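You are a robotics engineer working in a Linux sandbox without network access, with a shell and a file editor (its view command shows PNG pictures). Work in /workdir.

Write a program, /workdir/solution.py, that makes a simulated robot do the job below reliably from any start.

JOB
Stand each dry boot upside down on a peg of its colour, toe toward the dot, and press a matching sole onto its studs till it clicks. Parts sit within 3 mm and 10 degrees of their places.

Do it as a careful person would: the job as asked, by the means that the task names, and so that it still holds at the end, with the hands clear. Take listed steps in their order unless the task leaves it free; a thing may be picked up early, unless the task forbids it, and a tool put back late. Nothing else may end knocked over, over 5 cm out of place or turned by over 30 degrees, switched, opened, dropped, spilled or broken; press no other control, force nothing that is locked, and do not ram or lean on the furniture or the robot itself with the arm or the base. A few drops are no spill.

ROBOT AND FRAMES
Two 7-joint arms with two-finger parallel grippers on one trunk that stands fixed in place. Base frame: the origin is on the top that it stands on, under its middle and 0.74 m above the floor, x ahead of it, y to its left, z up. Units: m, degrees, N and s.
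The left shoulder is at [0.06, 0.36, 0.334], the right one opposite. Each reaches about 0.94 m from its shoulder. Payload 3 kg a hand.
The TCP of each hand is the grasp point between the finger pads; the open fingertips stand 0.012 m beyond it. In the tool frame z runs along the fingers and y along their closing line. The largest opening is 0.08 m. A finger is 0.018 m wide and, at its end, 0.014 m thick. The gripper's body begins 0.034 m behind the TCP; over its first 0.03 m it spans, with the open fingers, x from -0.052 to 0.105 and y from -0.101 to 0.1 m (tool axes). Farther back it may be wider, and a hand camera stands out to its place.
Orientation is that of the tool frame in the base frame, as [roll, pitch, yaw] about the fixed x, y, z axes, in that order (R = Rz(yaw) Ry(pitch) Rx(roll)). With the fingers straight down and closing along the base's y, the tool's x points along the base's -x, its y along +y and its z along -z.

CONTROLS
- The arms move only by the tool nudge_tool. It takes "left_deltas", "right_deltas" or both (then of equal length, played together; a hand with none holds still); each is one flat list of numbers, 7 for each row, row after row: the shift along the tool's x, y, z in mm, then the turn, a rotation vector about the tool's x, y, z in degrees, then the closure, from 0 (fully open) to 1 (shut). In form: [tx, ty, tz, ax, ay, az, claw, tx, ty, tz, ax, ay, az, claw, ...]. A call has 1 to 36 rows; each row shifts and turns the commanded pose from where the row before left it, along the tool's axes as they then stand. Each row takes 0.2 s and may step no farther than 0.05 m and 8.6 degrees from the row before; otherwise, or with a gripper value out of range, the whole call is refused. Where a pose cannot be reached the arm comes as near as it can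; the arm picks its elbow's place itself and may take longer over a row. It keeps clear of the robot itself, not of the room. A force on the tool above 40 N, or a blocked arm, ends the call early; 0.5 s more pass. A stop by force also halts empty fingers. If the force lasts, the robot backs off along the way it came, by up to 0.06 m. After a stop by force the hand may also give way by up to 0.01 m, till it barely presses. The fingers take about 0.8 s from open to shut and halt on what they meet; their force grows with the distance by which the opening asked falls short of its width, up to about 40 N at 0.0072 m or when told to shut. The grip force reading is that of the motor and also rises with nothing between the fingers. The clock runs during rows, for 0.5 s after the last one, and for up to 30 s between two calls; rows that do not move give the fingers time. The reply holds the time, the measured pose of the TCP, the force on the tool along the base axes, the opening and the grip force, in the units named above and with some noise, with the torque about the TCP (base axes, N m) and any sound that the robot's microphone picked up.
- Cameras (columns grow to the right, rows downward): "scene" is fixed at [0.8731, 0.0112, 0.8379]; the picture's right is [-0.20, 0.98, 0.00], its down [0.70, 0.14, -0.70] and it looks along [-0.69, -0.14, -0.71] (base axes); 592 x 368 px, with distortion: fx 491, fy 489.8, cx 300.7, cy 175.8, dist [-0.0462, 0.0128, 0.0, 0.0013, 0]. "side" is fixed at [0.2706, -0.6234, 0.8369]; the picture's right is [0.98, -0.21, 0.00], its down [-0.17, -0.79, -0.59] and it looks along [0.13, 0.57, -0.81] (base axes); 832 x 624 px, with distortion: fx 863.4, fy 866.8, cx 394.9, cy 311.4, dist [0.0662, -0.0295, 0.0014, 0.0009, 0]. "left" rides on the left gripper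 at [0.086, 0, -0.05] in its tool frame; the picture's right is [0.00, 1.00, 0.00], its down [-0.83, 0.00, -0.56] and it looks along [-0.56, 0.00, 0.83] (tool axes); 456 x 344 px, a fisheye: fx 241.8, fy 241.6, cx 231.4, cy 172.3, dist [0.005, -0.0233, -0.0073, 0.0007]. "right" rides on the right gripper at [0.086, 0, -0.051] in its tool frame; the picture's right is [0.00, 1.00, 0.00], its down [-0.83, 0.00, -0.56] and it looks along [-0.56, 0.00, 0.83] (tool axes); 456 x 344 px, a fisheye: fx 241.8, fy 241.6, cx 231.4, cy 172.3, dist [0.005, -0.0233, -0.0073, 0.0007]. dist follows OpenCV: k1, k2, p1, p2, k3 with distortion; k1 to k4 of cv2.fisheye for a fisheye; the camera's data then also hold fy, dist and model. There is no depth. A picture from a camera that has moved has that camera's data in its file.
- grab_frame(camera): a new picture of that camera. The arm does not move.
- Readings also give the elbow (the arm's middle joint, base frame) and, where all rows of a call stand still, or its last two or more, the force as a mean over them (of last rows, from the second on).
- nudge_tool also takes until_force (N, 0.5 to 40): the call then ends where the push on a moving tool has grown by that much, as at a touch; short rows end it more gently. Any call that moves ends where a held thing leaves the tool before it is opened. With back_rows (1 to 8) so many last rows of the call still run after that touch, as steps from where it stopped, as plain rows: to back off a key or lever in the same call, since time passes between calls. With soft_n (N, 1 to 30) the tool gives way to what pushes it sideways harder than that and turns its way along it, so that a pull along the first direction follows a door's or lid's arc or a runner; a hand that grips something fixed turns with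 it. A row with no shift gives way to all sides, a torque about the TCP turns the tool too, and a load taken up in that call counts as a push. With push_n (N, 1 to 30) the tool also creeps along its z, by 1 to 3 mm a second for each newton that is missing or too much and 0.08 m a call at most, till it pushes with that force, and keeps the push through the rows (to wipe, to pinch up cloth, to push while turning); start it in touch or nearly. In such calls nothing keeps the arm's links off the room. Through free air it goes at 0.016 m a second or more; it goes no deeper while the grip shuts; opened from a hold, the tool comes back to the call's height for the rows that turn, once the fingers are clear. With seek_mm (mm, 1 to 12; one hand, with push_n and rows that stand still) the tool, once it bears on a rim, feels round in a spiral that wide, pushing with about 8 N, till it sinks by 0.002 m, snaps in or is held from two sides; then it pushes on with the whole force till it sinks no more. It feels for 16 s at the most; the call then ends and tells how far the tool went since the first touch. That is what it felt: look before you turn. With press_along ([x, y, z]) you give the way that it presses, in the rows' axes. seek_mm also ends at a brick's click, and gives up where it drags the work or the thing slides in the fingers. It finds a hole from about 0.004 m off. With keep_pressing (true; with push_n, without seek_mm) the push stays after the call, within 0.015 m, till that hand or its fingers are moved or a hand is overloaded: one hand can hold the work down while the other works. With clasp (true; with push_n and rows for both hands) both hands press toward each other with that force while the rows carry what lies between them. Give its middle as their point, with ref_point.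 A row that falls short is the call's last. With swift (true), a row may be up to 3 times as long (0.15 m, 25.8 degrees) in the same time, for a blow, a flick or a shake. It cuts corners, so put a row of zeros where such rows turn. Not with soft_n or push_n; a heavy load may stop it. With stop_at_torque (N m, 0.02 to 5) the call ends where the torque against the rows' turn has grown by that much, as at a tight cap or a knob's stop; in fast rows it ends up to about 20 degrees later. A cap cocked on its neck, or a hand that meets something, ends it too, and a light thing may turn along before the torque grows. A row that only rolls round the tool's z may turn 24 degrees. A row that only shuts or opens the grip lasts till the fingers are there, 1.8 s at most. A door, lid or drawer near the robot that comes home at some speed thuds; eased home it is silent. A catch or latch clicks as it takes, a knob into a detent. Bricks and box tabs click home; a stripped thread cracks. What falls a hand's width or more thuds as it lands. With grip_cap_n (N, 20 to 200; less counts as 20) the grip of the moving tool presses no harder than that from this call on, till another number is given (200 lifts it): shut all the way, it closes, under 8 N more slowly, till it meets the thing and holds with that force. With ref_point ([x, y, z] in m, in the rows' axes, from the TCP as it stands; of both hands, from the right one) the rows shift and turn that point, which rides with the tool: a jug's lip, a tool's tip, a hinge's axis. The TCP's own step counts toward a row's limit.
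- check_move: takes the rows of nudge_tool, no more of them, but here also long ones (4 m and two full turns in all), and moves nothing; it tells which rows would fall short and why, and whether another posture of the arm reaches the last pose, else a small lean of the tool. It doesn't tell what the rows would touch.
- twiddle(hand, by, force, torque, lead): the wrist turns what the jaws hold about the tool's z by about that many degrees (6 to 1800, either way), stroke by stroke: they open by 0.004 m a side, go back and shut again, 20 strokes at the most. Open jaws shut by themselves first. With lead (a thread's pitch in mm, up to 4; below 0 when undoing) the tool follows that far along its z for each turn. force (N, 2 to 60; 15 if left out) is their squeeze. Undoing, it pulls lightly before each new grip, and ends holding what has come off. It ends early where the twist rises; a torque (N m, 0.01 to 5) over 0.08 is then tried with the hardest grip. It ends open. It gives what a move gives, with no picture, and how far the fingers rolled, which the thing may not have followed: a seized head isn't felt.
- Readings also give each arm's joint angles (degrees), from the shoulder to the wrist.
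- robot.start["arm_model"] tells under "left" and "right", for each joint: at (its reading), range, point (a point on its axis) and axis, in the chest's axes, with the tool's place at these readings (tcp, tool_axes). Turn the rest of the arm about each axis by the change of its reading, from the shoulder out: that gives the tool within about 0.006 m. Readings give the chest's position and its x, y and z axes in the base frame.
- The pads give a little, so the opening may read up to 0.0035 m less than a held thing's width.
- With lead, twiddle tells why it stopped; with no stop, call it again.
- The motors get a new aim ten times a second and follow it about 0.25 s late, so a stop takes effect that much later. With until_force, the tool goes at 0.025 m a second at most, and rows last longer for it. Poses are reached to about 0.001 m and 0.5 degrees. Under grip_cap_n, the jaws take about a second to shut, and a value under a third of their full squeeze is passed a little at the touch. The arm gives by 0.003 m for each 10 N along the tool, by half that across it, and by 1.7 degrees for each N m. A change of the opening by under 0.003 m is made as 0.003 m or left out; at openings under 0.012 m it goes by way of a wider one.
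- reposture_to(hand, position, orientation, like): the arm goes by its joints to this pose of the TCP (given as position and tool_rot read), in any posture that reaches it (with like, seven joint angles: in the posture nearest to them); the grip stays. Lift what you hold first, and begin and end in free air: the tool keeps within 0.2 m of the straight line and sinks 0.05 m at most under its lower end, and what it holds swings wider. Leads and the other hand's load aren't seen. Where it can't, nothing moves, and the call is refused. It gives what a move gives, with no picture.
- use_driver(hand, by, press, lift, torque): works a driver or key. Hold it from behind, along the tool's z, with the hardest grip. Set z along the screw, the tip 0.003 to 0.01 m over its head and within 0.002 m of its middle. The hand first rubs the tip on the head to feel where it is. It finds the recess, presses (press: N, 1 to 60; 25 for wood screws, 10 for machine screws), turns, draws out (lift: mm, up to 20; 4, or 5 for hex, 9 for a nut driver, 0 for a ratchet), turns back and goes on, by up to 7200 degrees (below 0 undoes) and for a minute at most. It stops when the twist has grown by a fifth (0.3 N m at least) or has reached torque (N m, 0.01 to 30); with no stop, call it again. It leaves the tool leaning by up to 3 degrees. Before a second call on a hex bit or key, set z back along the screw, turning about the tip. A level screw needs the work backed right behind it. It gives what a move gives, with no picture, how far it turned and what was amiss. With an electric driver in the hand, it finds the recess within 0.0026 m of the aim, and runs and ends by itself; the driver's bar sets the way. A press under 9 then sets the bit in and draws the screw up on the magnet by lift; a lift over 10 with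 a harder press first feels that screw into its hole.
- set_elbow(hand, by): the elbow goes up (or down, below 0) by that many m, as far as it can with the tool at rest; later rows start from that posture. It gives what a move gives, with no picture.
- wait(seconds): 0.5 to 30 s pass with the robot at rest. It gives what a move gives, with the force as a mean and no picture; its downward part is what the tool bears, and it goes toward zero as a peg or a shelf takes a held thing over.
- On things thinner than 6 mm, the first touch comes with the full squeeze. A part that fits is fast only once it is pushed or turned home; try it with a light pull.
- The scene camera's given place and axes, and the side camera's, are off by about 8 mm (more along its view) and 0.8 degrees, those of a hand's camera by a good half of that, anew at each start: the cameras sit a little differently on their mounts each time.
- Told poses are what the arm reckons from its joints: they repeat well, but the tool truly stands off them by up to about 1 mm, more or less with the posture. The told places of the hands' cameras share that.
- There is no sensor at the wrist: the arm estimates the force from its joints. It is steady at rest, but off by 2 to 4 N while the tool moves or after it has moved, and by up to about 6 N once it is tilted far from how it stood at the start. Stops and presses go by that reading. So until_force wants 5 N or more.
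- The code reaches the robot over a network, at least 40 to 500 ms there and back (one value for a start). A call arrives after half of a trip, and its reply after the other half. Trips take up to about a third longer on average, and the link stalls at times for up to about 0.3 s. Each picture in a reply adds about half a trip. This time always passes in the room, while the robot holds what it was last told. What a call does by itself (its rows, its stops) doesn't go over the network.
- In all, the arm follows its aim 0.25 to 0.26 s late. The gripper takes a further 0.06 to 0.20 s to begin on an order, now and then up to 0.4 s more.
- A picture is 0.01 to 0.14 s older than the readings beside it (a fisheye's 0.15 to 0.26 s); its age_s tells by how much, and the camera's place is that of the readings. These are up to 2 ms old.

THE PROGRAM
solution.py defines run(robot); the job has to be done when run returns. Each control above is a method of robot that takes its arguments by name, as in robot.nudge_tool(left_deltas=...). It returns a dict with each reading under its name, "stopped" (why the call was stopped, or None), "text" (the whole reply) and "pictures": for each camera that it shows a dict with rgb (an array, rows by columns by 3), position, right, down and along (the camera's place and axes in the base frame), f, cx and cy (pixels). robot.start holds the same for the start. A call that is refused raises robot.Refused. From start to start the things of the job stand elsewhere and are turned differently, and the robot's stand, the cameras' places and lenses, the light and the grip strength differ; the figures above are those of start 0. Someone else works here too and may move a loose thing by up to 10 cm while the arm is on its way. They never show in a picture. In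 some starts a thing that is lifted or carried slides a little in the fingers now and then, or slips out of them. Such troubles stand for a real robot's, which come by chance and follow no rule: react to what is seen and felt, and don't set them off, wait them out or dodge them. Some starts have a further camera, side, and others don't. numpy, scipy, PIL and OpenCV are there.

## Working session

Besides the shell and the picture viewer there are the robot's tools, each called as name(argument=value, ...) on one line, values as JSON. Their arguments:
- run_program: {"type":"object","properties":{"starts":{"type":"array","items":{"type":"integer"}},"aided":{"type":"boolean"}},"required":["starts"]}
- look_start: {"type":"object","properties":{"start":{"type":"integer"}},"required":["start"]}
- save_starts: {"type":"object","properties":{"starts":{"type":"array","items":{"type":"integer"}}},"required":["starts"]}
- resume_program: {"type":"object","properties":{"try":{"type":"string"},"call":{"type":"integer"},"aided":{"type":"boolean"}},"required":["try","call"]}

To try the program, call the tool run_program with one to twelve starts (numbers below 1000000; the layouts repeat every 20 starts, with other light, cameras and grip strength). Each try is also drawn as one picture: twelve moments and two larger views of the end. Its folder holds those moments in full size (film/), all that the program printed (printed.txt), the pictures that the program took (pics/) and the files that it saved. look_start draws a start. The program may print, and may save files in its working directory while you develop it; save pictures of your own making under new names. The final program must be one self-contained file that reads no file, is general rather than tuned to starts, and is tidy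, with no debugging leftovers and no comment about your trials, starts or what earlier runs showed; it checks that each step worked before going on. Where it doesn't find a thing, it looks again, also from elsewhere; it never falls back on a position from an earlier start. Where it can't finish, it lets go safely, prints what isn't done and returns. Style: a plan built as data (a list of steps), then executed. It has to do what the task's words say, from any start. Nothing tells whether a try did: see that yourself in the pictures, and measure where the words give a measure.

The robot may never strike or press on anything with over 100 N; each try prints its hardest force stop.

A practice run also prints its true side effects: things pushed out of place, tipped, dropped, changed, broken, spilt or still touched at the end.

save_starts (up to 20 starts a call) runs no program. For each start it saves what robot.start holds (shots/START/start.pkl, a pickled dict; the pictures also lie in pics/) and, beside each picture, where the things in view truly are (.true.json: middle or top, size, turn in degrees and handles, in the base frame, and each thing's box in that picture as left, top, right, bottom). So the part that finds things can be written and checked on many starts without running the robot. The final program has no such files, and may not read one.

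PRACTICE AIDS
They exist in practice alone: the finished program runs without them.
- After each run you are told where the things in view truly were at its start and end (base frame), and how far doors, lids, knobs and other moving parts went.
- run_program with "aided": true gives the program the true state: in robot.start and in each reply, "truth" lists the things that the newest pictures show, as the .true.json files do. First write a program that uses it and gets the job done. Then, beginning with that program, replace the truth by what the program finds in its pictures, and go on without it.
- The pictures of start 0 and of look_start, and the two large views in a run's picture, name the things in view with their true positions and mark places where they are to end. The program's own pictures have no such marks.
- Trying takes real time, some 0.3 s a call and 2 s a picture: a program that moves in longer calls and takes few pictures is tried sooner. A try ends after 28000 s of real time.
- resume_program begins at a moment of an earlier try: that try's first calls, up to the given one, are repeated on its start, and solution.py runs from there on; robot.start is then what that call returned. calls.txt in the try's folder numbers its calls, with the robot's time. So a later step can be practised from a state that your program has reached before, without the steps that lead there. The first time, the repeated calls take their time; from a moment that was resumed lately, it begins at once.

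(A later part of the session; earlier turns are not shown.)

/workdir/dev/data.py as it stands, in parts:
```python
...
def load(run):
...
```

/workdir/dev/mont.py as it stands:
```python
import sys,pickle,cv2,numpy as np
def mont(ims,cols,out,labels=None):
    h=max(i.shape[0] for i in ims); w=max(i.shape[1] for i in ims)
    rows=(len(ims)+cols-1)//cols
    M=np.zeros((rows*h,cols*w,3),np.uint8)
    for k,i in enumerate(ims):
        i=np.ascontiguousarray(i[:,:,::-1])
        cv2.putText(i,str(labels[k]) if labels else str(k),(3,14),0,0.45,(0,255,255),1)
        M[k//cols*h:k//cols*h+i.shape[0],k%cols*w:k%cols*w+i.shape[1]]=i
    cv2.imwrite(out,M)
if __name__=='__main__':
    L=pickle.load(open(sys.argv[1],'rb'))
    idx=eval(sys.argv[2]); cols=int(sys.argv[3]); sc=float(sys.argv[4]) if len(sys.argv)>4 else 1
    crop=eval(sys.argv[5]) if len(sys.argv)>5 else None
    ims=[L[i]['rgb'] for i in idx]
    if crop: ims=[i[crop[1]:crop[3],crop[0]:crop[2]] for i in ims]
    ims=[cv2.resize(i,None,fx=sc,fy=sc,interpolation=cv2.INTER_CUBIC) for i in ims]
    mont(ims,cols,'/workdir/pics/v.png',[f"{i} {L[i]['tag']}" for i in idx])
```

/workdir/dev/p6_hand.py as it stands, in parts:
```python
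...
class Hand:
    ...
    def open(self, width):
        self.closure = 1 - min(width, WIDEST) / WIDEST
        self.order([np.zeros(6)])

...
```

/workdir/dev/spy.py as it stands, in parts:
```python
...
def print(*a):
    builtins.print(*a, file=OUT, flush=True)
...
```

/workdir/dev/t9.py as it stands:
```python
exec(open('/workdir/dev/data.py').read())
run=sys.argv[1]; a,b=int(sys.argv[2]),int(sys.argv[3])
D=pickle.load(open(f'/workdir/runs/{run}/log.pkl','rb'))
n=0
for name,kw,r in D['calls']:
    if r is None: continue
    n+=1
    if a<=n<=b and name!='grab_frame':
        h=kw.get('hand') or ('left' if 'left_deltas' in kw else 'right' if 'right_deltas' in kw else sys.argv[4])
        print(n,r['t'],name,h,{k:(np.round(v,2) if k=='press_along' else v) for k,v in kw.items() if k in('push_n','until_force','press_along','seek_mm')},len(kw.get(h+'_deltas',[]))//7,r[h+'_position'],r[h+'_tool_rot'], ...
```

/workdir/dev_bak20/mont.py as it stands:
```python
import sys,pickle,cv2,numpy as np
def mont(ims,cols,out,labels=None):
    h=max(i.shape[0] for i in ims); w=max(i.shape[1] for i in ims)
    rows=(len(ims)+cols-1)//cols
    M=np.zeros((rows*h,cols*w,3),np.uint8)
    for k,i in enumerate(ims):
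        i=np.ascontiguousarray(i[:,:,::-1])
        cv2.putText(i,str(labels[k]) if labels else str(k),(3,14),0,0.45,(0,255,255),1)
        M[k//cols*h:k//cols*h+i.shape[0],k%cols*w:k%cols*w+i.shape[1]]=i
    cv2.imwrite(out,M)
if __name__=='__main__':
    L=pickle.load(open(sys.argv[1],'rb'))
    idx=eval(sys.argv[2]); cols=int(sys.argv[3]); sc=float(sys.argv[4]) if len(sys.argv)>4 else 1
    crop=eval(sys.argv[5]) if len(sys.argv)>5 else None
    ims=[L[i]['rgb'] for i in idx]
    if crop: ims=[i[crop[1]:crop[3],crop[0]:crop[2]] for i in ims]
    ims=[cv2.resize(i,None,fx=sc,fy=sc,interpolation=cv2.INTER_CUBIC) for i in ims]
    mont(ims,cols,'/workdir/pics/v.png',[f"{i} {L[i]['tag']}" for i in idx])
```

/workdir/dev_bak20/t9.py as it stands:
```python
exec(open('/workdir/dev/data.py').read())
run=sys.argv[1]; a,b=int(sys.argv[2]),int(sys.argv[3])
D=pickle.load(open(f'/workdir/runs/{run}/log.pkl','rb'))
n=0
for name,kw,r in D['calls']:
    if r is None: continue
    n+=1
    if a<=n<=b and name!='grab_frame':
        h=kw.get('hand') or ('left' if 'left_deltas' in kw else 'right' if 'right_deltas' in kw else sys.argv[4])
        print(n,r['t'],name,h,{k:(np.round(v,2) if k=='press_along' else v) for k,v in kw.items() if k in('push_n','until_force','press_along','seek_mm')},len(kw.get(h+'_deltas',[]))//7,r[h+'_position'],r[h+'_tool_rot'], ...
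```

```bash
cd /workdir && for s in 44 21 91 236 247 219; do echo "== $s"; grep -E "^[a-z]|@|SLID|not at|SEEK|BOOT PUSH|put down|bring out" runs/021_start$s/trace.txt | grep -v "^times" | cut -c1-170 | uniq | head -40; done
```

```text
== 44
  223 35 bring out ('right', 242, 0, 0.0195) None
  258 37 put down pink boot [ 0.319 -0.093  0.024] [-0.1  0.4  1.9]
  437 60 BOOT PUSH {} [-0.3  0.2  6.9] [0.6, 2.0, 1.8]
   @ 443.6 call 258 nudge_tool stopped in row 8 (right hand): it sank and bears again, or is held from two sides; the commanded pose is now the measured one None
  444 60 BOOT PUSH {'seek_mm': 4} [-0.  -0.1 -1.4] [1.1, 2.1, 2.1]
  499 67 SLID 0.76 [ 1.4 -0.9 -1.  -0.1 -2.5  0.6]
   @refused right [  -3   14   41  154  148  -18 -155] [ 67  15  -2 132   1  32  63] [0.289 0.115 0.13 ]
   @refused right [  -3   14   41  154  148  -18 -155] [ 32  15  19 143  75   7 -46] [ 0.397 -0.015  0.102]
all done
== 21
  208 31 BOOT PUSH {} [ 0.085  0.126 -0.555] [0.4, 1.1, 0.1]
  577 82 bring out None ('left', 263, array([0.035 , 0.0606, 0.    ]))
   @ 617.2 call 367 nudge_tool stopped in row 8 (left hand): the force on the tool passed its limit at 40 N (the readings are from after the stop); the commanded pose is 
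  640 84 bring out ('left', 200, 11, 0.02) ('left', 267, array([0.035 , 0.0606, 0.    ]))
  708 86 not at brown sole [ 0.244 -0.24   0.004] []
  730 88 bring out ('left', 210, 11, 0.02) ('left', 283, array([0.02  , 0.0346, 0.    ]))
  860 98 bring out ('right', 231, 27, 0.044) None
  894 100 put down black sole [ 0.431 -0.154  0.023] [-0.003 -0.203  0.455]
  972 111 bring out ('left', 199, 39, 0.044) None
  993 113 SLID 0.94 [ 0.2 -0.1  0.1 -3.9 -0.5  0.8]
  1006 113 put down black sole [0.321 0.09  0.025] [0.139 0.328 0.936]
all done
== 91
  192 35 bring out ('right', 241, 0, 0.0195) None
   @ 224.4 call 147 reposture_to stopped (right hand): the held thing left the tool; the commanded pose is now the measured one None
stand pink boot 2 on its peg: the pink boot slipped out of the right hand
  237 40 bring out ('left', 206, 58, 0.0355) None
  272 43 put down pink boot [0.374 0.08  0.025] [0.315 0.868 0.033]
  362 54 BOOT PUSH {} [-0.  -0.3  7.7] [3.3, 0.9, 2.9]
   @ 369.0 call 233 nudge_tool stopped in row 8 (right hand): it sank and bears again, or is held from two sides; the commanded pose is now the measured one None
  369 54 BOOT PUSH {'seek_mm': 4} [-0.327  0.617 -0.869] [-1.8, 1.8, 3.8]
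  450 67 SLID 0.82 [ 4.1 -0.1  1.  -1.  -6.5  0.9]
  460 67 BOOT PUSH {} [ 0.2  0.5 10.9] [-2.5, 0.0, 4.2]
  477 67 BOOT PUSH {'seek_mm': 4} [10.5  0.9 -0.3] [-2.6, 1.3, 6.0]
  587 84 bring out ('left', 236, 27, 0.0366) None
  614 86 SLID 0.93 [ 0.16 -0.39  0.14 -0.47 -0.74 -0.75]
  621 86 put down brown sole [0.38  0.119 0.022] [-0.302  0.159  0.076]
  686 97 bring out ('right', 211, 11, 0.02) None
  718 99 put down brown sole [ 0.381 -0.124  0.024] [-0.239  0.647  0.103]
   @refused left [-32  14  38 153 150 -18  24] [ 11   8  17 152  75   5  37] [0.467 0.213 0.109]
  810 114 SLID 0.93 [ 4.6  0.   1.4 -0.1  0.7  0.1]
  840 118 bring out ('right', 235, 27, 0.044) None
  867 121 put down black sole [ 0.38  -0.128  0.024] [ 0.072 -0.48   0.124]
  908 128 SLID 0.93 [ 3.6 -0.   0.7 -0.8 -0.4  0.3]
all done
== 236
  219 35 bring out ('right', 243, 0, 0.0195) None
  247 37 put down pink boot [ 0.325 -0.008  0.024] [-0.116  0.179 -0.02 ]
  525 76 bring out None ('right', 268, array([0. , 0.1, 0. ]))
  631 86 bring out ('left', 256, 7, 0.02) None
  658 89 put down brown sole [ 0.329 -0.086  0.024] [ 0.199 -0.099  0.468]
  785 108 bring out None ('right', 247, array([-0.  , -0.04,  0.  ]))
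  821 110 bring out ('right', 212, 34, 0.044) None
  852 112 put down black sole [ 0.328 -0.018  0.024] [-0.353  0.264 -0.103]
all done
== 247
   @refused left [ -26   27   67  135   45   47 -192] [-30 -22  92 144  35  41  35] [ 0.289 -0.033  0.173]
  333 52 SLID 0.86 [-0.1  2.5  3.6  6.   0.7  2.4]
  368 57 SLID 0.77 [ 2.9 -0.2  2.9 -0.5 -3.8  0.8]
  378 57 BOOT PUSH {} [ 0.5 -0.3  7.6] [-0.6, 0.8, 2.2]
   @ 383.7 call 256 nudge_tool stopped in row 8 (left hand): it sank and bears again, or is held from two sides; the commanded pose is now the measured one None
  384 57 BOOT PUSH {'seek_mm': 4} [ 0.8  1.6 -0.6] [-0.6, 1.9, 1.8]
  474 69 BOOT PUSH {} [ 0.2  1.  16.6] [-1.7, 2.8, 8.3]
   @ 476.3 call 318 nudge_tool stopped in row 8 (left hand): it sank and bears again, or is held from two sides; the commanded pose is now the measured one None
  476 69 BOOT PUSH {'seek_mm': 4} [ 0.555  0.672 -0.224] [-1.9, -0.6, 1.7]
  496 73 bring out ('right', 250, 11, 0.02) None
  519 76 SLID 0.94 [ 2.5  0.2 -0.2  0.3 -2.1  0.1]
  528 76 put down brown sole [ 0.333 -0.033  0.024] [ 0.2 -0.   1.4]
  614 87 bring out ('right', 212, 19, 0.02) None
  634 89 SLID 0.94 [-0.1 -0.3  1.5  0.4  0.1  0.1]
  643 89 put down brown sole [ 0.334 -0.1    0.024] [0.484 0.013 0.673]
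  715 99 bring out ('right', 241, 11, 0.024) None
  734 101 SLID 0.94 [ 2.9 -0.2  2.1  0.6 -0.4  0.1]
  741 101 put down black sole [ 0.331 -0.134  0.024] [ 0.442 -0.453  0.126]
  760 103 bring out ('left', 228, 11, 0.024) None
  790 105 put down black sole [0.326 0.072 0.024] [ 0.098  0.496 -0.148]
  826 112 SLID 0.94 [ 2.6  0.  -0.2  0.2 -0.7  0.1]
all done
== 219
  264 35 bring out ('right', 243, 0, 0.0195) None
  304 37 put down pink boot [ 0.326 -0.009  0.024] [-0.15   0.05   0.515]
  657 76 bring out None ('left', 255, array([-0.  , -0.07,  0.  ]))
   @ 686.3 call 362 nudge_tool stopped in row 18 (left hand): the force on the tool changed by as much as was asked; the commanded pose now lies on the row's line, as far
  797 88 not at brown sole [ 0.127 -0.051  0.004] []
  844 91 bring out None ('left', 287, array([-0.  , -0.04,  0.  ]))
  885 93 bring out ('left', 245, 11, 0.02) None
  924 95 put down brown sole [0.332 0.087 0.024] [-0.274 -0.808  0.227]
  1021 105 bring out ('right', 204, 27, 0.044) ('right', 285, array([0.  , 0.07, 0.  ]))
  1068 107 bring out ('right', 227, 7, 0.024) None
  1102 109 put down black sole [ 0.329 -0.056  0.023] [0.108 0.341 0.08 ]
  1113 111 bring out ('right', 248, 11, 0.024) None
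  1154 114 put down black sole [ 0.331 -0.158  0.024] [-0.277 -0.491  0.163]
all done
```

View /workdir/runs/021_start21/film.png

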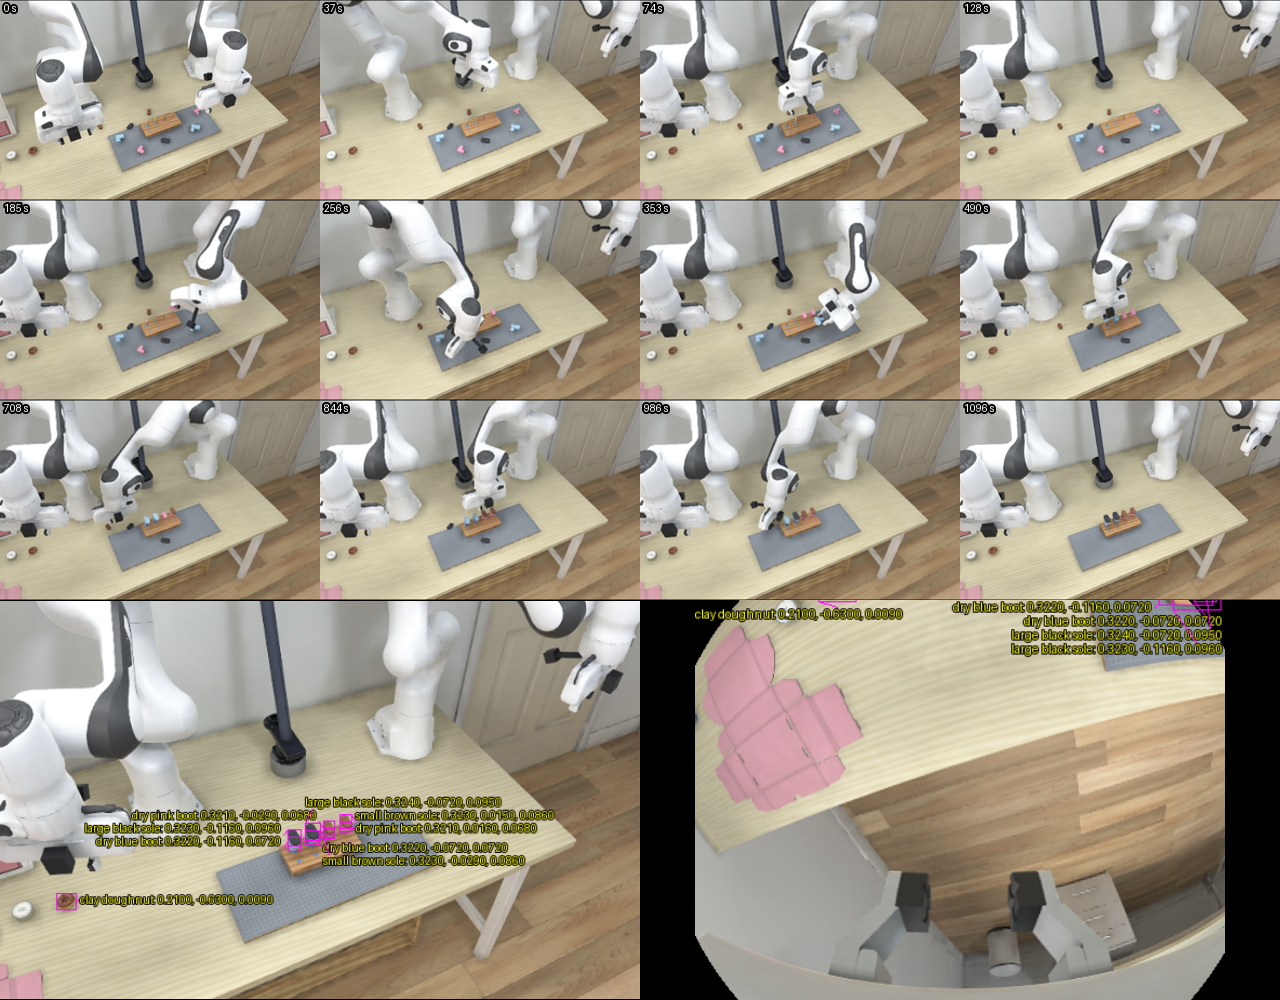

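```bash
cd /workdir && python3 dev/t9.py 021_start21 363 369 left | cut -c1-330; grep -n -A8 "577 82 plan" runs/021_start21/trace.txt | cut -c1-200; echo; python3 dev/t9.py 021_start219 358 364 left | cut -c1-330;  grep -n -A6 "657 76 plan" runs/021_start219/trace.txt | cut -c1-200; python3 - <<'EOF'
exec(open('/workdir/dev/data.py').read())
for run,a,b in (('021_start21',80,90),('021_start219',74,94)):
    D=pickle.load(open(f'/workdir/runs/{run}/log.pkl','rb'))
    last=None
    for i in range(a,b):
        T=[(t['centre'],t['yaw'],t['tilt']) for t in D['log'][i]['truth'] if 'brown' in t['name'] and t['centre'][2]<0.05 and abs(t['centre'][1])<0.12]
        if T!=last and T: print(run,i,T); last=T
    print(D['log'][a]['state']['mat'][:3,3],D['log'][a]['state']['block'][:3,3])
EOF
```

```text
363 608.8 nudge_tool left {} 1 [0.2438, -0.2433, 0.1485] [180.0, 10.9, 60.0] [0.3, 3.0, -1.4] [-0.3, 0.05, 0.25] 0.0 [55.2, 26.2, 17.2, 115.2, 1.4, 32.5, -50.9] 
364 610.4 reposture_to left {} 0 [0.2263, -0.3132, 0.0584] [173.4, 23.1, 28.4] [-1.5, 1.0, -0.1] [-0.16, -0.19, 0.36] 0.0 [40.5, 52.0, 35.8, 100.6, -10.6, 26.0, -78.4] 
365 612.7 nudge_tool left {'until_force': 12} 7 [0.2154, -0.325, 0.0299] [173.5, 23.1, 29.1] [-1.5, 3.3, 0.1] [-0.26, -0.35, 0.13] 0.0 [43.9, 56.1, 33.8, 97.1, -11.4, 24.4, -77.1] 
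366 615.0 nudge_tool left {'push_n': 7, 'press_along': array([ 0.39, -0.11,  0.91])} 8 [0.2159, -0.3257, 0.0269] [173.3, 23.2, 29.0] [-2.4, 2.0, 6.1] [-0.13, -0.35, 0.26] 0.0 [44.0, 56.6, 33.6, 96.7, -11.6, 24.1, -77.1] 
367 617.2 nudge_tool left {'until_force': 20, 'push_n': 7, 'press_along': array([ 0.39, -0.11,  0.91])} 18 [0.2283, -0.3053, 0.027] [173.4, 23.2, 29.2] [-0.8, 2.8, -0.6] [-0.39, -0.17, 0.14] 0.0 [40.8, 54.9, 34.5, 100.8, -11.6, 22.8, -78.5] stopped in row 8 (left hand): the force 
368 619.1 nudge_tool left {} 6 [0.2278, -0.3051, 0.0672] [173.3, 23.2, 29.1] [-1.9, 3.5, -0.4] [-0.37, -0.39, 0.22] 0.0 [38.8, 50.2, 36.8, 103.1, -10.7, 25.4, -77.7] 
369 621.8 reposture_to left {} 0 [0.5764, 0.1087, 0.2163] [179.3, 1.4, 110.2] [-0.1, 1.7, -1.0] [-0.15, 0.0, 0.22] 0.0 [8.1, 12.6, 18.2, 121.7, -4.8, 45.0, -40.6] 
64:  577 82 plan brown sole 0.94 [ 0.2   -0.316  0.004] [0. 0. 1.] None
65-  577 82 bring out None ('left', 263, array([0.035 , 0.0606, 0.    ]))
66-   @ 617.2 call 367 nudge_tool stopped in row 8 (left hand): the force on the tool passed its limit at 40 N (the readings are from after the stop); the commanded pose is now the measured one None
67-  640 84 plan brown sole 0.94 [ 0.212 -0.297  0.004] [0. 0. 1.] None
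68-  640 84 bring out ('left', 200, 11, 0.02) ('left', 267, array([0.035 , 0.0606, 0.    ]))
69-  708 86 not at brown sole [ 0.244 -0.24   0.004] []
70-  730 88 plan brown sole 0.94 [ 0.222 -0.281  0.004] [0. 0. 1.] None
71-  730 88 bring out ('left', 210, 11, 0.02) ('left', 283, array([0.02  , 0.0346, 0.    ]))
72-  792 90 plan brown sole 0.94 [ 0.229 -0.266  0.004] [0. 0. 1.] ('left', 228, 0, (False, 2))

358 675.3 reposture_to left {} 0 [0.2, -0.0071, 0.1787] [-151.6, 15.3, -26.2] [-0.9, 0.2, -0.7] [-0.04, 0.01, -0.26] 0.0 [37.2, 6.7, 36.2, 134.5, -13.0, 71.8, -128.3] 
359 677.0 reposture_to left {} 0 [0.1401, -0.0072, 0.0583] [-151.5, 15.4, -26.2] [-0.5, 0.4, 0.0] [0.02, -0.11, -0.01] 0.0 [35.2, 27.5, 42.2, 136.2, -27.9, 59.8, -108.7] 
360 679.4 nudge_tool left {'until_force': 12} 7 [0.1392, 0.0136, 0.0331] [-151.6, 15.4, -26.2] [0.2, 0.7, 0.1] [-0.1, -0.04, 0.0] 0.0 [35.5, 29.5, 39.9, 139.1, -31.2, 55.5, -106.7] 
361 681.9 nudge_tool left {'push_n': 7, 'press_along': array([0.26, 0.46, 0.85])} 8 [0.1396, 0.0134, 0.0295] [-151.5, 15.4, -26.2] [0.9, 3.4, 8.3] [-0.13, 0.07, -0.04] 0.0 [35.8, 30.1, 39.5, 138.9, -31.8, 55.3, -106.3] 
362 686.3 nudge_tool left {'until_force': 20, 'push_n': 7, 'press_along': array([0.26, 0.46, 0.85])} 18 [0.1386, -0.0455, 0.0193] [-151.0, 15.6, -26.0] [-1.0, 1.1, 1.5] [-0.07, -0.08, -0.02] 0.0 [41.2, 38.2, 37.6, 126.5, -32.4, 61.3, -105.3] stopped in row 18 (left hand): the force
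363 688.4 nudge_tool left {} 6 [0.1384, -0.0449, 0.0586] [-151.1, 15.6, -26.1] [-0.7, 0.2, -1.1] [0.03, -0.14, -0.15] 0.0 [38.5, 32.4, 41.3, 128.3, -28.5, 64.3, -107.6] 
364 690.8 nudge_tool left {} 1 [0.1384, -0.0449, 0.0584] [-151.1, 15.6, -26.0] [-0.7, 0.2, -1.0] [0.02, -0.15, -0.15] 0.04 [38.5, 32.4, 41.3, 128.3, -28.5, 64.3, -107.6] 
57:  657 76 plan brown sole 0.77 [0.128 0.009 0.004] [0. 0. 1.] None
58-  657 76 bring out None ('left', 255, array([-0.  , -0.07,  0.  ]))
59-   @ 686.3 call 362 nudge_tool stopped in row 18 (left hand): the force on the tool changed by as much as was asked; the commanded pose now lies on the row's line, as far along as the tool got None
60-  702 78 plan brown sole 0.92 [0.418 0.011 0.004] [0. 0. 1.] ('right', 260, 0, (False, 2))
61-  721 80 pick 2 0.88 0.84 [ 0.1   0.3   0.16 -0.    0.    0.36]
62-  721 80 turned 0.59
63-  731 81 hold right brown sole 0.96 [ 0.09  0.02  0.11  0.02 -0.05  0.09]
[ 0.375 -0.05   0.009] [ 0.3271 -0.0502  0.0337]
021_start219 74 [([0.418, 0.011, 0.006], 140.0, 0), ([0.127, 0.009, 0.006], -96.0, 0)]
021_start219 76 [([0.418, 0.011, 0.006], 140.0, 0), ([0.125, -0.014, 0.006], -95.0, 0)]
021_start219 80 [([0.125, -0.014, 0.006], -95.0, 0)]
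021_start219 91 [([0.126, -0.053, 0.006], -95.0, 0)]
[0.275 0.05  0.009] [0.2268 0.0501 0.034 ]
```

```bash
df -h /workdir | tail -1; du -sh /workdir/runs
```

```text
/dev/vda        252G  5.4G   76G   7% /
3.6G	/workdir/runs
```

run_program(starts=[1000,1022,1043,1065,1087,1108,1129,1150,1172,1193,1215,1238], aided=true)

```text
start 1000: the program ran to its end; ended at 1013 s after 577 calls; force stops 0; side effects: none; picture: runs/022_start1000/film.png
truly, at the start (base frame, m): dry blue boot middle [0.222, -0.254, 0.02], turned 17.0 degrees; dry blue boot middle [0.316, 0.088, 0.02], turned -120.0 degrees; dry pink boot middle [0.318, -0.186, 0.018], turned 66.0 degrees; dry pink boot middle [0.228, 0.153, 0.018], turned 106.0 degrees; large black sole middle [0.119, 0.052, 0.006], turned -173.0 degrees; large black sole middle [0.406, -0.088, 0.006], turned 121.0 degrees; small brown sole middle [0.343, 0.25, 0.006], turned -23.0 degrees; small brown sole middle [0.123, -0.217, 0.006], turned 94.0 degrees; small work board middle [0.275, -0.05, 0.005], turned 90.0 degrees; peg block middle [0.227, -0.05, 0.04], turned 90.0 degrees
truly, at the end (base frame, m): dry blue boot middle [0.223, -0.116, 0.072], turned 90.0 degrees; dry blue boot middle [0.223, -0.071, 0.072], turned 91.0 degrees; dry pink boot middle [0.221, 0.017, 0.068], turned 91.0 degrees; dry pink boot middle [0.221, -0.027, 0.068], turned 90.0 degrees; large black sole middle [0.225, -0.116, 0.095], turned 90.0 degrees; large black sole middle [0.225, -0.071, 0.095], turned 90.0 degrees; small brown sole middle [0.223, -0.027, 0.086], turned 90.0 degrees; small brown sole middle [0.223, 0.017, 0.086], turned 91.0 degrees

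start 1022: the program ran to its end; ended at 842 s after 577 calls; force stops 0; side effects: none; picture: runs/022_start1022/film.png
truly, at the start (base frame, m): dry blue boot middle [0.222, -0.204, 0.02], turned 17.0 degrees; dry blue boot middle [0.316, 0.138, 0.02], turned -120.0 degrees; dry pink boot middle [0.318, -0.136, 0.018], turned 66.0 degrees; dry pink boot middle [0.228, 0.203, 0.018], turned 107.0 degrees; large black sole middle [0.404, 0.117, 0.006], turned -130.0 degrees; large black sole middle [0.384, 0.028, 0.011], turned 132.0 degrees; small brown sole middle [0.115, 0.124, 0.006], turned -96.0 degrees; small brown sole middle [0.426, -0.187, 0.006], turned 85.0 degrees
truly, at the end (base frame, m): dry blue boot middle [0.223, -0.066, 0.072], turned 90.0 degrees; dry blue boot middle [0.223, -0.023, 0.072], turned 90.0 degrees; dry pink boot middle [0.221, 0.022, 0.068], turned 92.0 degrees; dry pink boot middle [0.221, 0.066, 0.068], turned 90.0 degrees; large black sole middle [0.224, -0.023, 0.095], turned 90.0 degrees; large black sole middle [0.225, -0.067, 0.095], turned 91.0 degrees; small brown sole middle [0.223, 0.023, 0.086], turned 91.0 degrees; small brown sole middle [0.221, 0.066, 0.087], turned 90.0 degrees

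start 1043: the program ran to its end; ended at 1231 s after 690 calls; force stops 0; side effects: none; picture: runs/022_start1043/film.png
truly, at the start (base frame, m): dry blue boot middle [0.222, -0.154, 0.02], turned 17.0 degrees; dry blue boot middle [0.316, 0.188, 0.02], turned -120.0 degrees; dry pink boot middle [0.318, -0.086, 0.018], turned 66.0 degrees; dry pink boot middle [0.228, 0.253, 0.018], turned 106.0 degrees; large black sole middle [0.112, -0.011, 0.006], turned 113.0 degrees; large black sole middle [0.109, 0.097, 0.006], turned -45.0 degrees; small brown sole middle [0.278, 0.356, 0.006], turned 80.0 degrees; small brown sole middle [0.331, 0.093, 0.015], turned -152.0 degrees
truly, at the end (base frame, m): dry blue boot middle [0.234, -0.02, 0.072], turned 96.0 degrees; dry blue boot middle [0.231, 0.024, 0.072], turned 94.0 degrees; dry pink boot middle [0.227, 0.068, 0.068], turned 93.0 degrees; dry pink boot middle [0.224, 0.112, 0.068], turned 94.0 degrees; large black sole middle [0.236, -0.02, 0.095], turned 94.0 degrees; large black sole middle [0.233, 0.024, 0.095], turned 94.0 degrees; small brown sole middle [0.228, 0.068, 0.086], turned 93.0 degrees; small brown sole middle [0.226, 0.112, 0.086], turned 94.0 degrees

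start 1065: the program ran to its end; ended at 2098 s after 1353 calls; force stops 0; side effects: none; picture: runs/022_start1065/film.png
truly, at the start (base frame, m): dry blue boot middle [0.322, -0.204, 0.02], turned 17.0 degrees; dry blue boot middle [0.416, 0.138, 0.02], turned -120.0 degrees; dry pink boot middle [0.418, -0.136, 0.018], turned 66.0 degrees; dry pink boot middle [0.328, 0.203, 0.018], turned 107.0 degrees; large black sole middle [0.431, 0.278, 0.006], turned -159.0 degrees; large black sole middle [0.42, -0.017, 0.015], turned 76.0 degrees; small brown sole middle [0.516, 0.139, 0.006], turned 162.0 degrees; small brown sole middle [0.485, -0.057, 0.011], turned 40.0 degrees; small work board middle [0.375, 0.0, 0.005], turned 90.0 degrees; peg block middle [0.327, 0.0, 0.04], turned 90.0 degrees
truly, at the end (base frame, m): dry blue boot middle [0.433, -0.106, 0.02], turned -52.0 degrees; dry blue boot middle [0.322, -0.066, 0.072], turned 91.0 degrees; dry pink boot middle [0.322, 0.022, 0.068], turned 90.0 degrees; dry pink boot middle [0.321, 0.066, 0.068], turned 89.0 degrees; large black sole middle [0.431, 0.278, 0.006], turned -159.0 degrees; large black sole middle [0.323, -0.066, 0.095], turned 91.0 degrees; small brown sole middle [0.322, 0.066, 0.087], turned 91.0 degrees; small brown sole middle [0.323, 0.023, 0.086], turned 90.0 degrees; clay doughnut middle [0.21, -0.58, 0.009], turned -90.0 degrees; charm tin middle [0.2, -0.67, 0.01], turned 80.0 degrees

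start 1087: the program ran to its end; ended at 1125 s after 680 calls; force stops 0; side effects: none; picture: runs/022_start1087/film.png
truly, at the start (base frame, m): dry blue boot middle [0.222, -0.304, 0.02], turned 17.0 degrees; dry blue boot middle [0.316, 0.038, 0.02], turned -120.0 degrees; dry pink boot middle [0.318, -0.236, 0.018], turned 66.0 degrees; dry pink boot middle [0.228, 0.103, 0.018], turned 106.0 degrees; large black sole middle [0.311, -0.167, 0.015], turned 81.0 degrees; large black sole middle [0.123, -0.152, 0.006], turned -126.0 degrees; small brown sole middle [0.313, -0.069, 0.015], turned -123.0 degrees; small brown sole middle [0.203, -0.421, 0.006], turned -110.0 degrees; small work board middle [0.275, -0.1, 0.005], turned 90.0 degrees; peg block middle [0.227, -0.1, 0.04], turned 90.0 degrees
truly, at the end (base frame, m): dry blue boot middle [0.222, -0.166, 0.072], turned 91.0 degrees; dry blue boot middle [0.222, -0.122, 0.072], turned 91.0 degrees; dry pink boot middle [0.22, -0.034, 0.068], turned 89.0 degrees; dry pink boot middle [0.22, -0.078, 0.068], turned 90.0 degrees; large black sole middle [0.224, -0.122, 0.095], turned 90.0 degrees; large black sole middle [0.224, -0.166, 0.095], turned 90.0 degrees; small brown sole middle [0.221, -0.033, 0.086], turned 89.0 degrees; small brown sole middle [0.222, -0.078, 0.086], turned 90.0 degrees

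start 1108: the program ran to its end; ended at 1558 s after 814 calls; force stops 0; side effects: none; picture: runs/022_start1108/film.png
truly, at the start (base frame, m): dry blue boot middle [0.272, -0.204, 0.02], turned 17.0 degrees; dry blue boot middle [0.366, 0.138, 0.02], turned -120.0 degrees; dry pink boot middle [0.368, -0.136, 0.018], turned 66.0 degrees; dry pink boot middle [0.278, 0.203, 0.018], turned 106.0 degrees; large black sole middle [0.171, 0.157, 0.006], turned -152.0 degrees; large black sole middle [0.46, -0.167, 0.006], turned -160.0 degrees; small brown sole middle [0.362, 0.299, 0.006], turned 36.0 degrees; small brown sole middle [0.457, -0.004, 0.006], turned 107.0 degrees; small work board middle [0.325, 0.0, 0.005], turned 90.0 degrees; peg block middle [0.277, 0.0, 0.04], turned 90.0 degrees
truly, at the end (base frame, m): dry blue boot middle [0.273, -0.066, 0.072], turned 91.0 degrees; dry blue boot middle [0.273, -0.022, 0.072], turned 91.0 degrees; dry pink boot middle [0.271, 0.066, 0.068], turned 90.0 degrees; dry pink boot middle [0.271, 0.021, 0.068], turned 88.0 degrees; large black sole middle [0.275, -0.022, 0.095], turned 90.0 degrees; large black sole middle [0.275, -0.066, 0.095], turned 90.0 degrees; small brown sole middle [0.273, 0.021, 0.086], turned 90.0 degrees; small brown sole middle [0.272, 0.066, 0.086], turned 91.0 degrees

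start 1129: the program ran to its end; ended at 1010 s after 644 calls; force stops 0; side effects: none; picture: runs/022_start1129/film.png
truly, at the start (base frame, m): dry blue boot middle [0.272, -0.204, 0.02], turned 17.0 degrees; dry blue boot middle [0.366, 0.138, 0.02], turned -120.0 degrees; dry pink boot middle [0.368, -0.136, 0.018], turned 66.0 degrees; dry pink boot middle [0.278, 0.203, 0.018], turned 106.0 degrees; large black sole middle [0.355, 0.067, 0.015], turned -157.0 degrees; large black sole middle [0.163, -0.073, 0.006], turned -50.0 degrees; small brown sole middle [0.174, 0.156, 0.006], turned -139.0 degrees; small brown sole middle [0.374, -0.027, 0.015], turned -44.0 degrees; small work board middle [0.325, 0.0, 0.005], turned 90.0 degrees; peg block middle [0.277, 0.0, 0.04], turned 90.0 degrees
truly, at the end (base frame, m): dry blue boot middle [0.273, -0.066, 0.072], turned 91.0 degrees; dry blue boot middle [0.273, -0.022, 0.072], turned 90.0 degrees; dry pink boot middle [0.271, 0.022, 0.068], turned 90.0 degrees; dry pink boot middle [0.271, 0.066, 0.068], turned 90.0 degrees; large black sole middle [0.274, -0.066, 0.095], turned 91.0 degrees; large black sole middle [0.275, -0.022, 0.095], turned 90.0 degrees; small brown sole middle [0.273, 0.067, 0.086], turned 90.0 degrees; small brown sole middle [0.273, 0.021, 0.086], turned 90.0 degrees

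start 1150: the program ran to its end; ended at 1489 s after 845 calls; force stops 0; side effects: none; picture: runs/022_start1150/film.png
truly, at the start (base frame, m): dry blue boot middle [0.172, -0.154, 0.02], turned 17.0 degrees; dry blue boot middle [0.266, 0.188, 0.02], turned -120.0 degrees; dry pink boot middle [0.268, -0.086, 0.018], turned 66.0 degrees; dry pink boot middle [0.178, 0.253, 0.018], turned 106.0 degrees; large black sole middle [0.283, -0.019, 0.015], turned 80.0 degrees; large black sole middle [0.192, -0.275, 0.006], turned -169.0 degrees; small brown sole middle [0.091, 0.151, 0.006], turned 9.0 degrees; small brown sole middle [0.27, 0.09, 0.015], turned 38.0 degrees; small work board middle [0.225, 0.05, 0.005], turned 90.0 degrees
truly, at the end (base frame, m): dry blue boot middle [0.172, 0.028, 0.072], turned 90.0 degrees; dry blue boot middle [0.172, -0.016, 0.072], turned 89.0 degrees; dry pink boot middle [0.171, 0.073, 0.068], turned 91.0 degrees; dry pink boot middle [0.171, 0.117, 0.068], turned 90.0 degrees; large black sole middle [0.174, 0.028, 0.095], turned 90.0 degrees; large black sole middle [0.173, -0.016, 0.095], turned 90.0 degrees; small brown sole middle [0.172, 0.073, 0.086], turned 90.0 degrees; small brown sole middle [0.173, 0.117, 0.086], turned 90.0 degrees

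start 1172: the program ran to its end; ended at 869 s after 552 calls; force stops 0; side effects: none; picture: runs/022_start1172/film.png
truly, at the start (base frame, m): dry blue boot middle [0.272, -0.204, 0.02], turned 17.0 degrees; dry blue boot middle [0.366, 0.138, 0.02], turned -120.0 degrees; dry pink boot middle [0.368, -0.136, 0.018], turned 66.0 degrees; dry pink boot middle [0.278, 0.203, 0.018], turned 107.0 degrees; large black sole middle [0.433, -0.044, 0.012], turned -82.0 degrees; large black sole middle [0.419, 0.041, 0.015], turned 72.0 degrees; small brown sole middle [0.458, 0.229, 0.006], turned -149.0 degrees; small brown sole middle [0.147, -0.214, 0.006], turned 26.0 degrees
truly, at the end (base frame, m): dry blue boot middle [0.273, -0.067, 0.072], turned 90.0 degrees; dry blue boot middle [0.273, -0.023, 0.072], turned 90.0 degrees; dry pink boot middle [0.27, 0.066, 0.068], turned 90.0 degrees; dry pink boot middle [0.271, 0.021, 0.068], turned 90.0 degrees; large black sole middle [0.274, -0.067, 0.095], turned 90.0 degrees; large black sole middle [0.275, -0.023, 0.095], turned 90.0 degrees; small brown sole middle [0.273, 0.021, 0.086], turned 90.0 degrees; small brown sole middle [0.271, 0.066, 0.087], turned 90.0 degrees

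start 1193: the program ran to its end; ended at 794 s after 568 calls; force stops 0; side effects: none; picture: runs/022_start1193/film.png
truly, at the start (base frame, m): dry blue boot middle [0.222, -0.104, 0.02], turned 17.0 degrees; dry blue boot middle [0.316, 0.238, 0.02], turned -120.0 degrees; dry pink boot middle [0.318, -0.036, 0.018], turned 66.0 degrees; dry pink boot middle [0.228, 0.303, 0.018], turned 106.0 degrees; large black sole middle [0.221, 0.227, 0.015], turned 109.0 degrees; large black sole middle [0.107, -0.195, 0.006], turned 167.0 degrees; small brown sole middle [0.36, 0.034, 0.015], turned -104.0 degrees; small brown sole middle [0.421, -0.126, 0.006], turned 166.0 degrees
truly, at the end (base frame, m): dry blue boot middle [0.223, 0.035, 0.072], turned 90.0 degrees; dry blue boot middle [0.222, 0.08, 0.072], turned 89.0 degrees; dry pink boot middle [0.221, 0.124, 0.068], turned 91.0 degrees; dry pink boot middle [0.222, 0.167, 0.068], turned 89.0 degrees; large black sole middle [0.225, 0.035, 0.095], turned 90.0 degrees; large black sole middle [0.223, 0.08, 0.096], turned 89.0 degrees; small brown sole middle [0.223, 0.124, 0.086], turned 90.0 degrees; small brown sole middle [0.223, 0.168, 0.086], turned 89.0 degrees

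start 1215: the program ran to its end; ended at 979 s after 669 calls; force stops 0; side effects: none; picture: runs/022_start1215/film.png
truly, at the start (base frame, m): dry blue boot middle [0.222, -0.254, 0.02], turned 17.0 degrees; dry blue boot middle [0.316, 0.088, 0.02], turned -120.0 degrees; dry pink boot middle [0.318, -0.186, 0.018], turned 66.0 degrees; dry pink boot middle [0.228, 0.153, 0.018], turned 106.0 degrees; large black sole middle [0.416, 0.21, 0.006], turned 0.0 degrees; large black sole middle [0.289, -0.354, 0.006], turned 144.0 degrees; small brown sole middle [0.143, -0.157, 0.006], turned 10.0 degrees; small brown sole middle [0.123, 0.014, 0.006], turned 162.0 degrees; small work board middle [0.275, -0.05, 0.005], turned 90.0 degrees
truly, at the end (base frame, m): dry blue boot middle [0.222, -0.116, 0.072], turned 90.0 degrees; dry blue boot middle [0.222, -0.071, 0.072], turned 90.0 degrees; dry pink boot middle [0.221, -0.028, 0.068], turned 90.0 degrees; dry pink boot middle [0.221, 0.016, 0.068], turned 90.0 degrees; large black sole middle [0.224, -0.116, 0.095], turned 90.0 degrees; large black sole middle [0.224, -0.071, 0.095], turned 90.0 degrees; small brown sole middle [0.222, -0.028, 0.086], turned 90.0 degrees; small brown sole middle [0.222, 0.016, 0.086], turned 91.0 degrees

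start 1238: the program ran to its end; ended at 973 s after 602 calls; force stops 0; side effects: none; picture: runs/022_start1238/film.png
truly, at the start (base frame, m): dry blue boot middle [0.272, -0.304, 0.02], turned 17.0 degrees; dry blue boot middle [0.366, 0.038, 0.02], turned -120.0 degrees; dry pink boot middle [0.368, -0.236, 0.018], turned 66.0 degrees; dry pink boot middle [0.278, 0.103, 0.018], turned 106.0 degrees; large black sole middle [0.185, -0.134, 0.006], turned 44.0 degrees; large black sole middle [0.414, -0.162, 0.015], turned 180.0 degrees; small brown sole middle [0.454, 0.152, 0.006], turned 126.0 degrees; small brown sole middle [0.471, -0.281, 0.006], turned -72.0 degrees; small work board middle [0.325, -0.1, 0.005], turned 90.0 degrees; peg block middle [0.277, -0.1, 0.04], turned 90.0 degrees
truly, at the end (base frame, m): dry blue boot middle [0.273, -0.167, 0.072], turned 89.0 degrees; dry blue boot middle [0.273, -0.122, 0.072], turned 90.0 degrees; dry pink boot middle [0.271, -0.034, 0.068], turned 91.0 degrees; dry pink boot middle [0.271, -0.078, 0.068], turned 91.0 degrees; large black sole middle [0.275, -0.167, 0.095], turned 90.0 degrees; large black sole middle [0.275, -0.122, 0.095], turned 90.0 degrees; small brown sole middle [0.273, -0.078, 0.086], turned 90.0 degrees; small brown sole middle [0.273, -0.034, 0.086], turned 91.0 degrees
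```

```bash
cd /workdir; sed -n 25,130p runs/022_start1065/trace.txt | cut -c1-170 | grep -v turned
```

```text
  270 44 hold right pink boot 0.7 [-0.04 -0.2   0.35 -0.34 -0.04  0.22]
  280 46 meet 2 0.6 [ 0.1 -0.2 -0.3  0.1  2.4 -0. ] [0.425 0.001 0.151]
  290 47 hold left pink boot 0.85 [ 0.1 -0.   0.3  0.  -1.4 -0.2]
  302 49 hold left pink boot 0.8 [ 0.7 -0.   0.4  0.  -2.2  0.2]
  302 49 marks [1.   1.   0.89 0.29 0.8  0.8  0.8  0.16] [-0.062  0.091  0.187] 0.0
  311 49 boot down [ 0.576 -0.047 -0.107] [2.1, 1.1, 0.9]
  319 51 marks [1.   1.   0.   0.41 0.82 0.77 0.23 0.23] [-0.027  0.046  0.035] 0.0
  319 51 in place pink boot 0.68 [ 1.4  0.4 -0.   1.4 -4.   1.3]
  329 53 plan blue boot 0.74 [ 0.32  -0.207  0.021] [0.011 1.    0.022] ('right', 254, 3, (True, 1))
  342 55 pick 2 0.69 0.92 [ 0.2 -1.1 -0.  -0.9  0.3  0. ]
  353 56 hold right blue boot 0.61 [-0.01  0.26  0.46  0.34 -0.31  0.01]
  358 57 hold right blue boot 0.0 [0. 0. 0. 0. 0. 0.]
  358 57 SLID 0.19 [ 0.1 -1.4 -0.2  3.5  0.4  0.6]
stand blue boot 1 on its peg: the blue boot has slid in the right hand
  368 57 put down blue boot [ 0.33  -0.156  0.028] [ 0.96  -0.078 -0.211]
  378 59 plan blue boot 0.71 [ 0.317 -0.138  0.022] [0.036 0.998 0.057] ('right', 256, 3, (True, 1))
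  389 61 pick 2 0.72 0.92 [ 0.3 -1.1  0.3  0.1 -0.2 -0.6]
  401 62 hold right blue boot 0.62 [-0.02 -0.25  0.53 -0.23 -0.3   0.09]
  407 63 hold right blue boot 0.0 [0. 0. 0. 0. 0. 0.]
  407 63 SLID 0.6 [-0.  17.5 -2.1 20.5 -0.4 -0.5]
stand blue boot 1 on its peg: the blue boot has slid in the right hand
  417 63 put down blue boot [ 0.387 -0.159  0.024] [-0.  -0.4  1.7]
  427 65 plan blue boot 0.78 [ 0.378 -0.144  0.022] [0.027 0.998 0.055] ('right', 252, 3, (True, 1))
  438 67 pick 2 0.79 0.91 [-0.16 -0.82  0.72  0.   -0.02 -0.01]
  446 68 hold right blue boot 0.6 [-0.01 -0.12  0.93  0.76 -0.31 -0.17]
  450 69 hold right blue boot 0.0 [0. 0. 0. 0. 0. 0.]
  450 69 SLID 0.3 [-0.1  9.7 -2.8  7.2 -2.3 -0.2]
stand blue boot 1 on its peg: the blue boot has slid in the right hand
  460 69 put down blue boot [ 0.329 -0.156  0.028] [0.321 0.261 0.396]
  476 71 not at blue boot [0.412 0.139 0.021] []
  485 73 not at blue boot [0.406 0.064 0.021] 0.6
  502 75 plan blue boot 0.77 [ 0.318 -0.139  0.022] [0.043 0.998 0.039] ('right', 255, 3, (True, 1))
  514 77 pick 2 0.71 0.92 [ 0.2 -1.2 -0.3 -0.3 -0.1 -1.1]
  523 78 hold right blue boot 0.59 [-0.   0.4  1.2  0.4 -0.2 -0. ]
  530 79 hold right blue boot 0.0 [0. 0. 0. 0. 0. 0.]
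  530 79 SLID 0.58 [ 0.  18.8 -4.1 22.2 -0.6 -0.3]
stand blue boot 1 on its peg: the blue boot has slid in the right hand
  540 79 put down blue boot [ 0.388 -0.16   0.024] [ 0.304 -0.227  0.628]
  554 81 not at blue boot [0.406 0.064 0.021] 0.61
  568 83 plan blue boot 0.78 [ 0.379 -0.145  0.022] [0.045 0.997 0.064] ('right', 253, 3, (True, 1))
  580 85 pick 2 0.71 0.93 [ 0.3 -1.   0.1  0.6  0.  -1. ]
   @ 587.5 call 374 nudge_tool stopped in row 5 (right hand): the held thing left the tool; the commanded pose is now the measured one None
stand blue boot 1 on its peg: the blue boot slipped out of the right hand
  600 87 not at blue boot [0.406 0.064 0.021] 0.6
  616 89 plan blue boot 0.77 [ 0.396 -0.161  0.022] [0.039 0.997 0.06 ] ('right', 252, 3, (True, 1))
  627 91 pick 2 0.74 0.93 [-0.1 -1.2 -0.1  0.4  0.1 -0.8]
  639 92 hold right blue boot 0.62 [-0.03  0.19  0.8   0.25 -0.24  0.02]
  644 93 hold right blue boot 0.0 [0. 0. 0. 0. 0. 0.]
  644 93 SLID 0.0 [ 0.4  0.3 -1.7 -4.3  1.4  0.1]
stand blue boot 2 on its peg: the blue boot has slid in the right hand
  652 93 put down blue boot [ 0.425 -0.194  0.028] [-0.111  0.106 -0.026]
  664 95 plan blue boot 0.75 [ 0.429 -0.17   0.022] [0.038 0.998 0.043] ('right', 248, 3, (True, 1))
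  675 97 pick 2 0.75 0.9 [ 0.2 -1.3  0.4 -0.2 -0.  -0.5]
  683 98 hold right blue boot 0.55 [-0.   0.4  1.3  0.3 -0.1  0. ]
  688 99 hold right blue boot 0.0 [0. 0. 0. 0. 0. 0.]
  688 99 SLID 0.44 [-0.  18.4 -2.6 21.2  0.4  0.3]
stand blue boot 2 on its peg: the blue boot has slid in the right hand
  698 99 put down blue boot [ 0.387 -0.159  0.024] [ 0.193 -0.299  0.86 ]
  712 101 not at blue boot [0.406 0.064 0.021] 0.63
  728 103 plan blue boot 0.79 [ 0.377 -0.144  0.022] [0.038 0.997 0.066] ('right', 253, 3, (True, 1))
  740 105 pick 2 0.78 0.92 [ 0.19 -1.01  0.41  0.57  0.26 -0.55]
  750 106 hold right blue boot 0.6 [-0.01 -0.28  0.4  -0.25 -0.35 -0.07]
  755 107 hold right blue boot 0.0 [0. 0. 0. 0. 0. 0.]
  755 107 SLID 0.41 [-0.  18.  -2.  20.4 -1.2 -0.3]
stand blue boot 2 on its peg: the blue boot has slid in the right hand
  764 107 put down blue boot [ 0.387 -0.158  0.024] [ 0.5 -0.4  2.3]
  779 109 not at blue boot [0.406 0.064 0.021] 0.59
  794 111 plan blue boot 0.76 [ 0.378 -0.144  0.022] [0.025 0.998 0.049] ('right', 252, 3, (True, 1))
  806 113 pick 2 0.73 0.91 [ 0.  -1.2 -0.3  0.4 -0.1 -0.1]
  818 114 hold right blue boot 0.58 [-0.   0.1  1.2 -0.2 -0.2 -0. ]
  822 115 hold right blue boot 0.18 [-0.   -0.01 -0.49  0.81 -0.03 -0.02]
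  822 115 SLID 0.67 [ 0.  18.5 -4.3 22.3 -0.9 -0.2]
stand blue boot 2 on its peg: the blue boot has slid in the right hand
  832 115 put down blue boot [ 0.389 -0.16   0.026] [-0.151 -0.652  0.129]
  847 117 not at blue boot [0.406 0.064 0.021] 0.59
  861 119 plan blue boot 0.77 [ 0.379 -0.147  0.022] [0.04  0.997 0.064] ('right', 254, 3, (True, 1))
  873 121 pick 2 0.74 0.93 [ 0.36 -0.98 -0.11  0.31  0.06 -0.86]
   @ 881.5 call 548 nudge_tool stopped in row 6 (right hand): the held thing left the tool; the commanded pose is now the measured one None
stand blue boot 2 on its peg: the blue boot slipped out of the right hand
  891 123 plan brown sole 0.77 [ 0.484 -0.056  0.011] [-0.316 -0.08   0.945] None
  891 123 bring out ('right', 246, 11, 0.02) None
  902 125 pick 2 0.79 0.84 [-0.   0.   0.3 -2.  -0.7  1.1]
  914 126 hold right brown sole 0.69 [-0.2 -0.1 -0.3 -0.5 -4.1 -1.2]
  914 126 SLID 0.76 [ 0.  -0.4 -0.  -4.2 -3.8 -1.4]
  923 126 put down brown sole [ 0.428 -0.208  0.025] [0.5 0.7 1.4]
  936 128 plan brown sole 0.83 [0.516 0.139 0.004] [0. 0. 1.] ('left', 261, 0, (False, 3))
  945 130 pick 2 0.83 0.74 [-0.09  0.14  0.25  0.    0.01 -0.45]
  953 131 hold left brown sole 0.92 [ 0.12 -0.11  0.13  0.12  0.15  0.36]
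  962 133 hold left brown sole 0.9 [-0.02 -0.07  0.27  0.38  0.57  0.43]
  962 133 marks [1.   1.   0.43 0.   0.82 0.75 0.23 0.16] [ 0.064 -0.089  0.079] 0.1
  962 133 in place pink boot 0.68 [ 1.2  0.6  0.3  0.8 -3.   0.8]
  962 133 studs [-3.2  0.1] [14.7 -0.1]
  971 133 touch [ 0.074 -0.125 -0.298] [0.6, 5.7, 6.7]
  971 133 push 13 True [ 0.074 -0.125 -0.298] [0.6, 5.7, 6.7]
```

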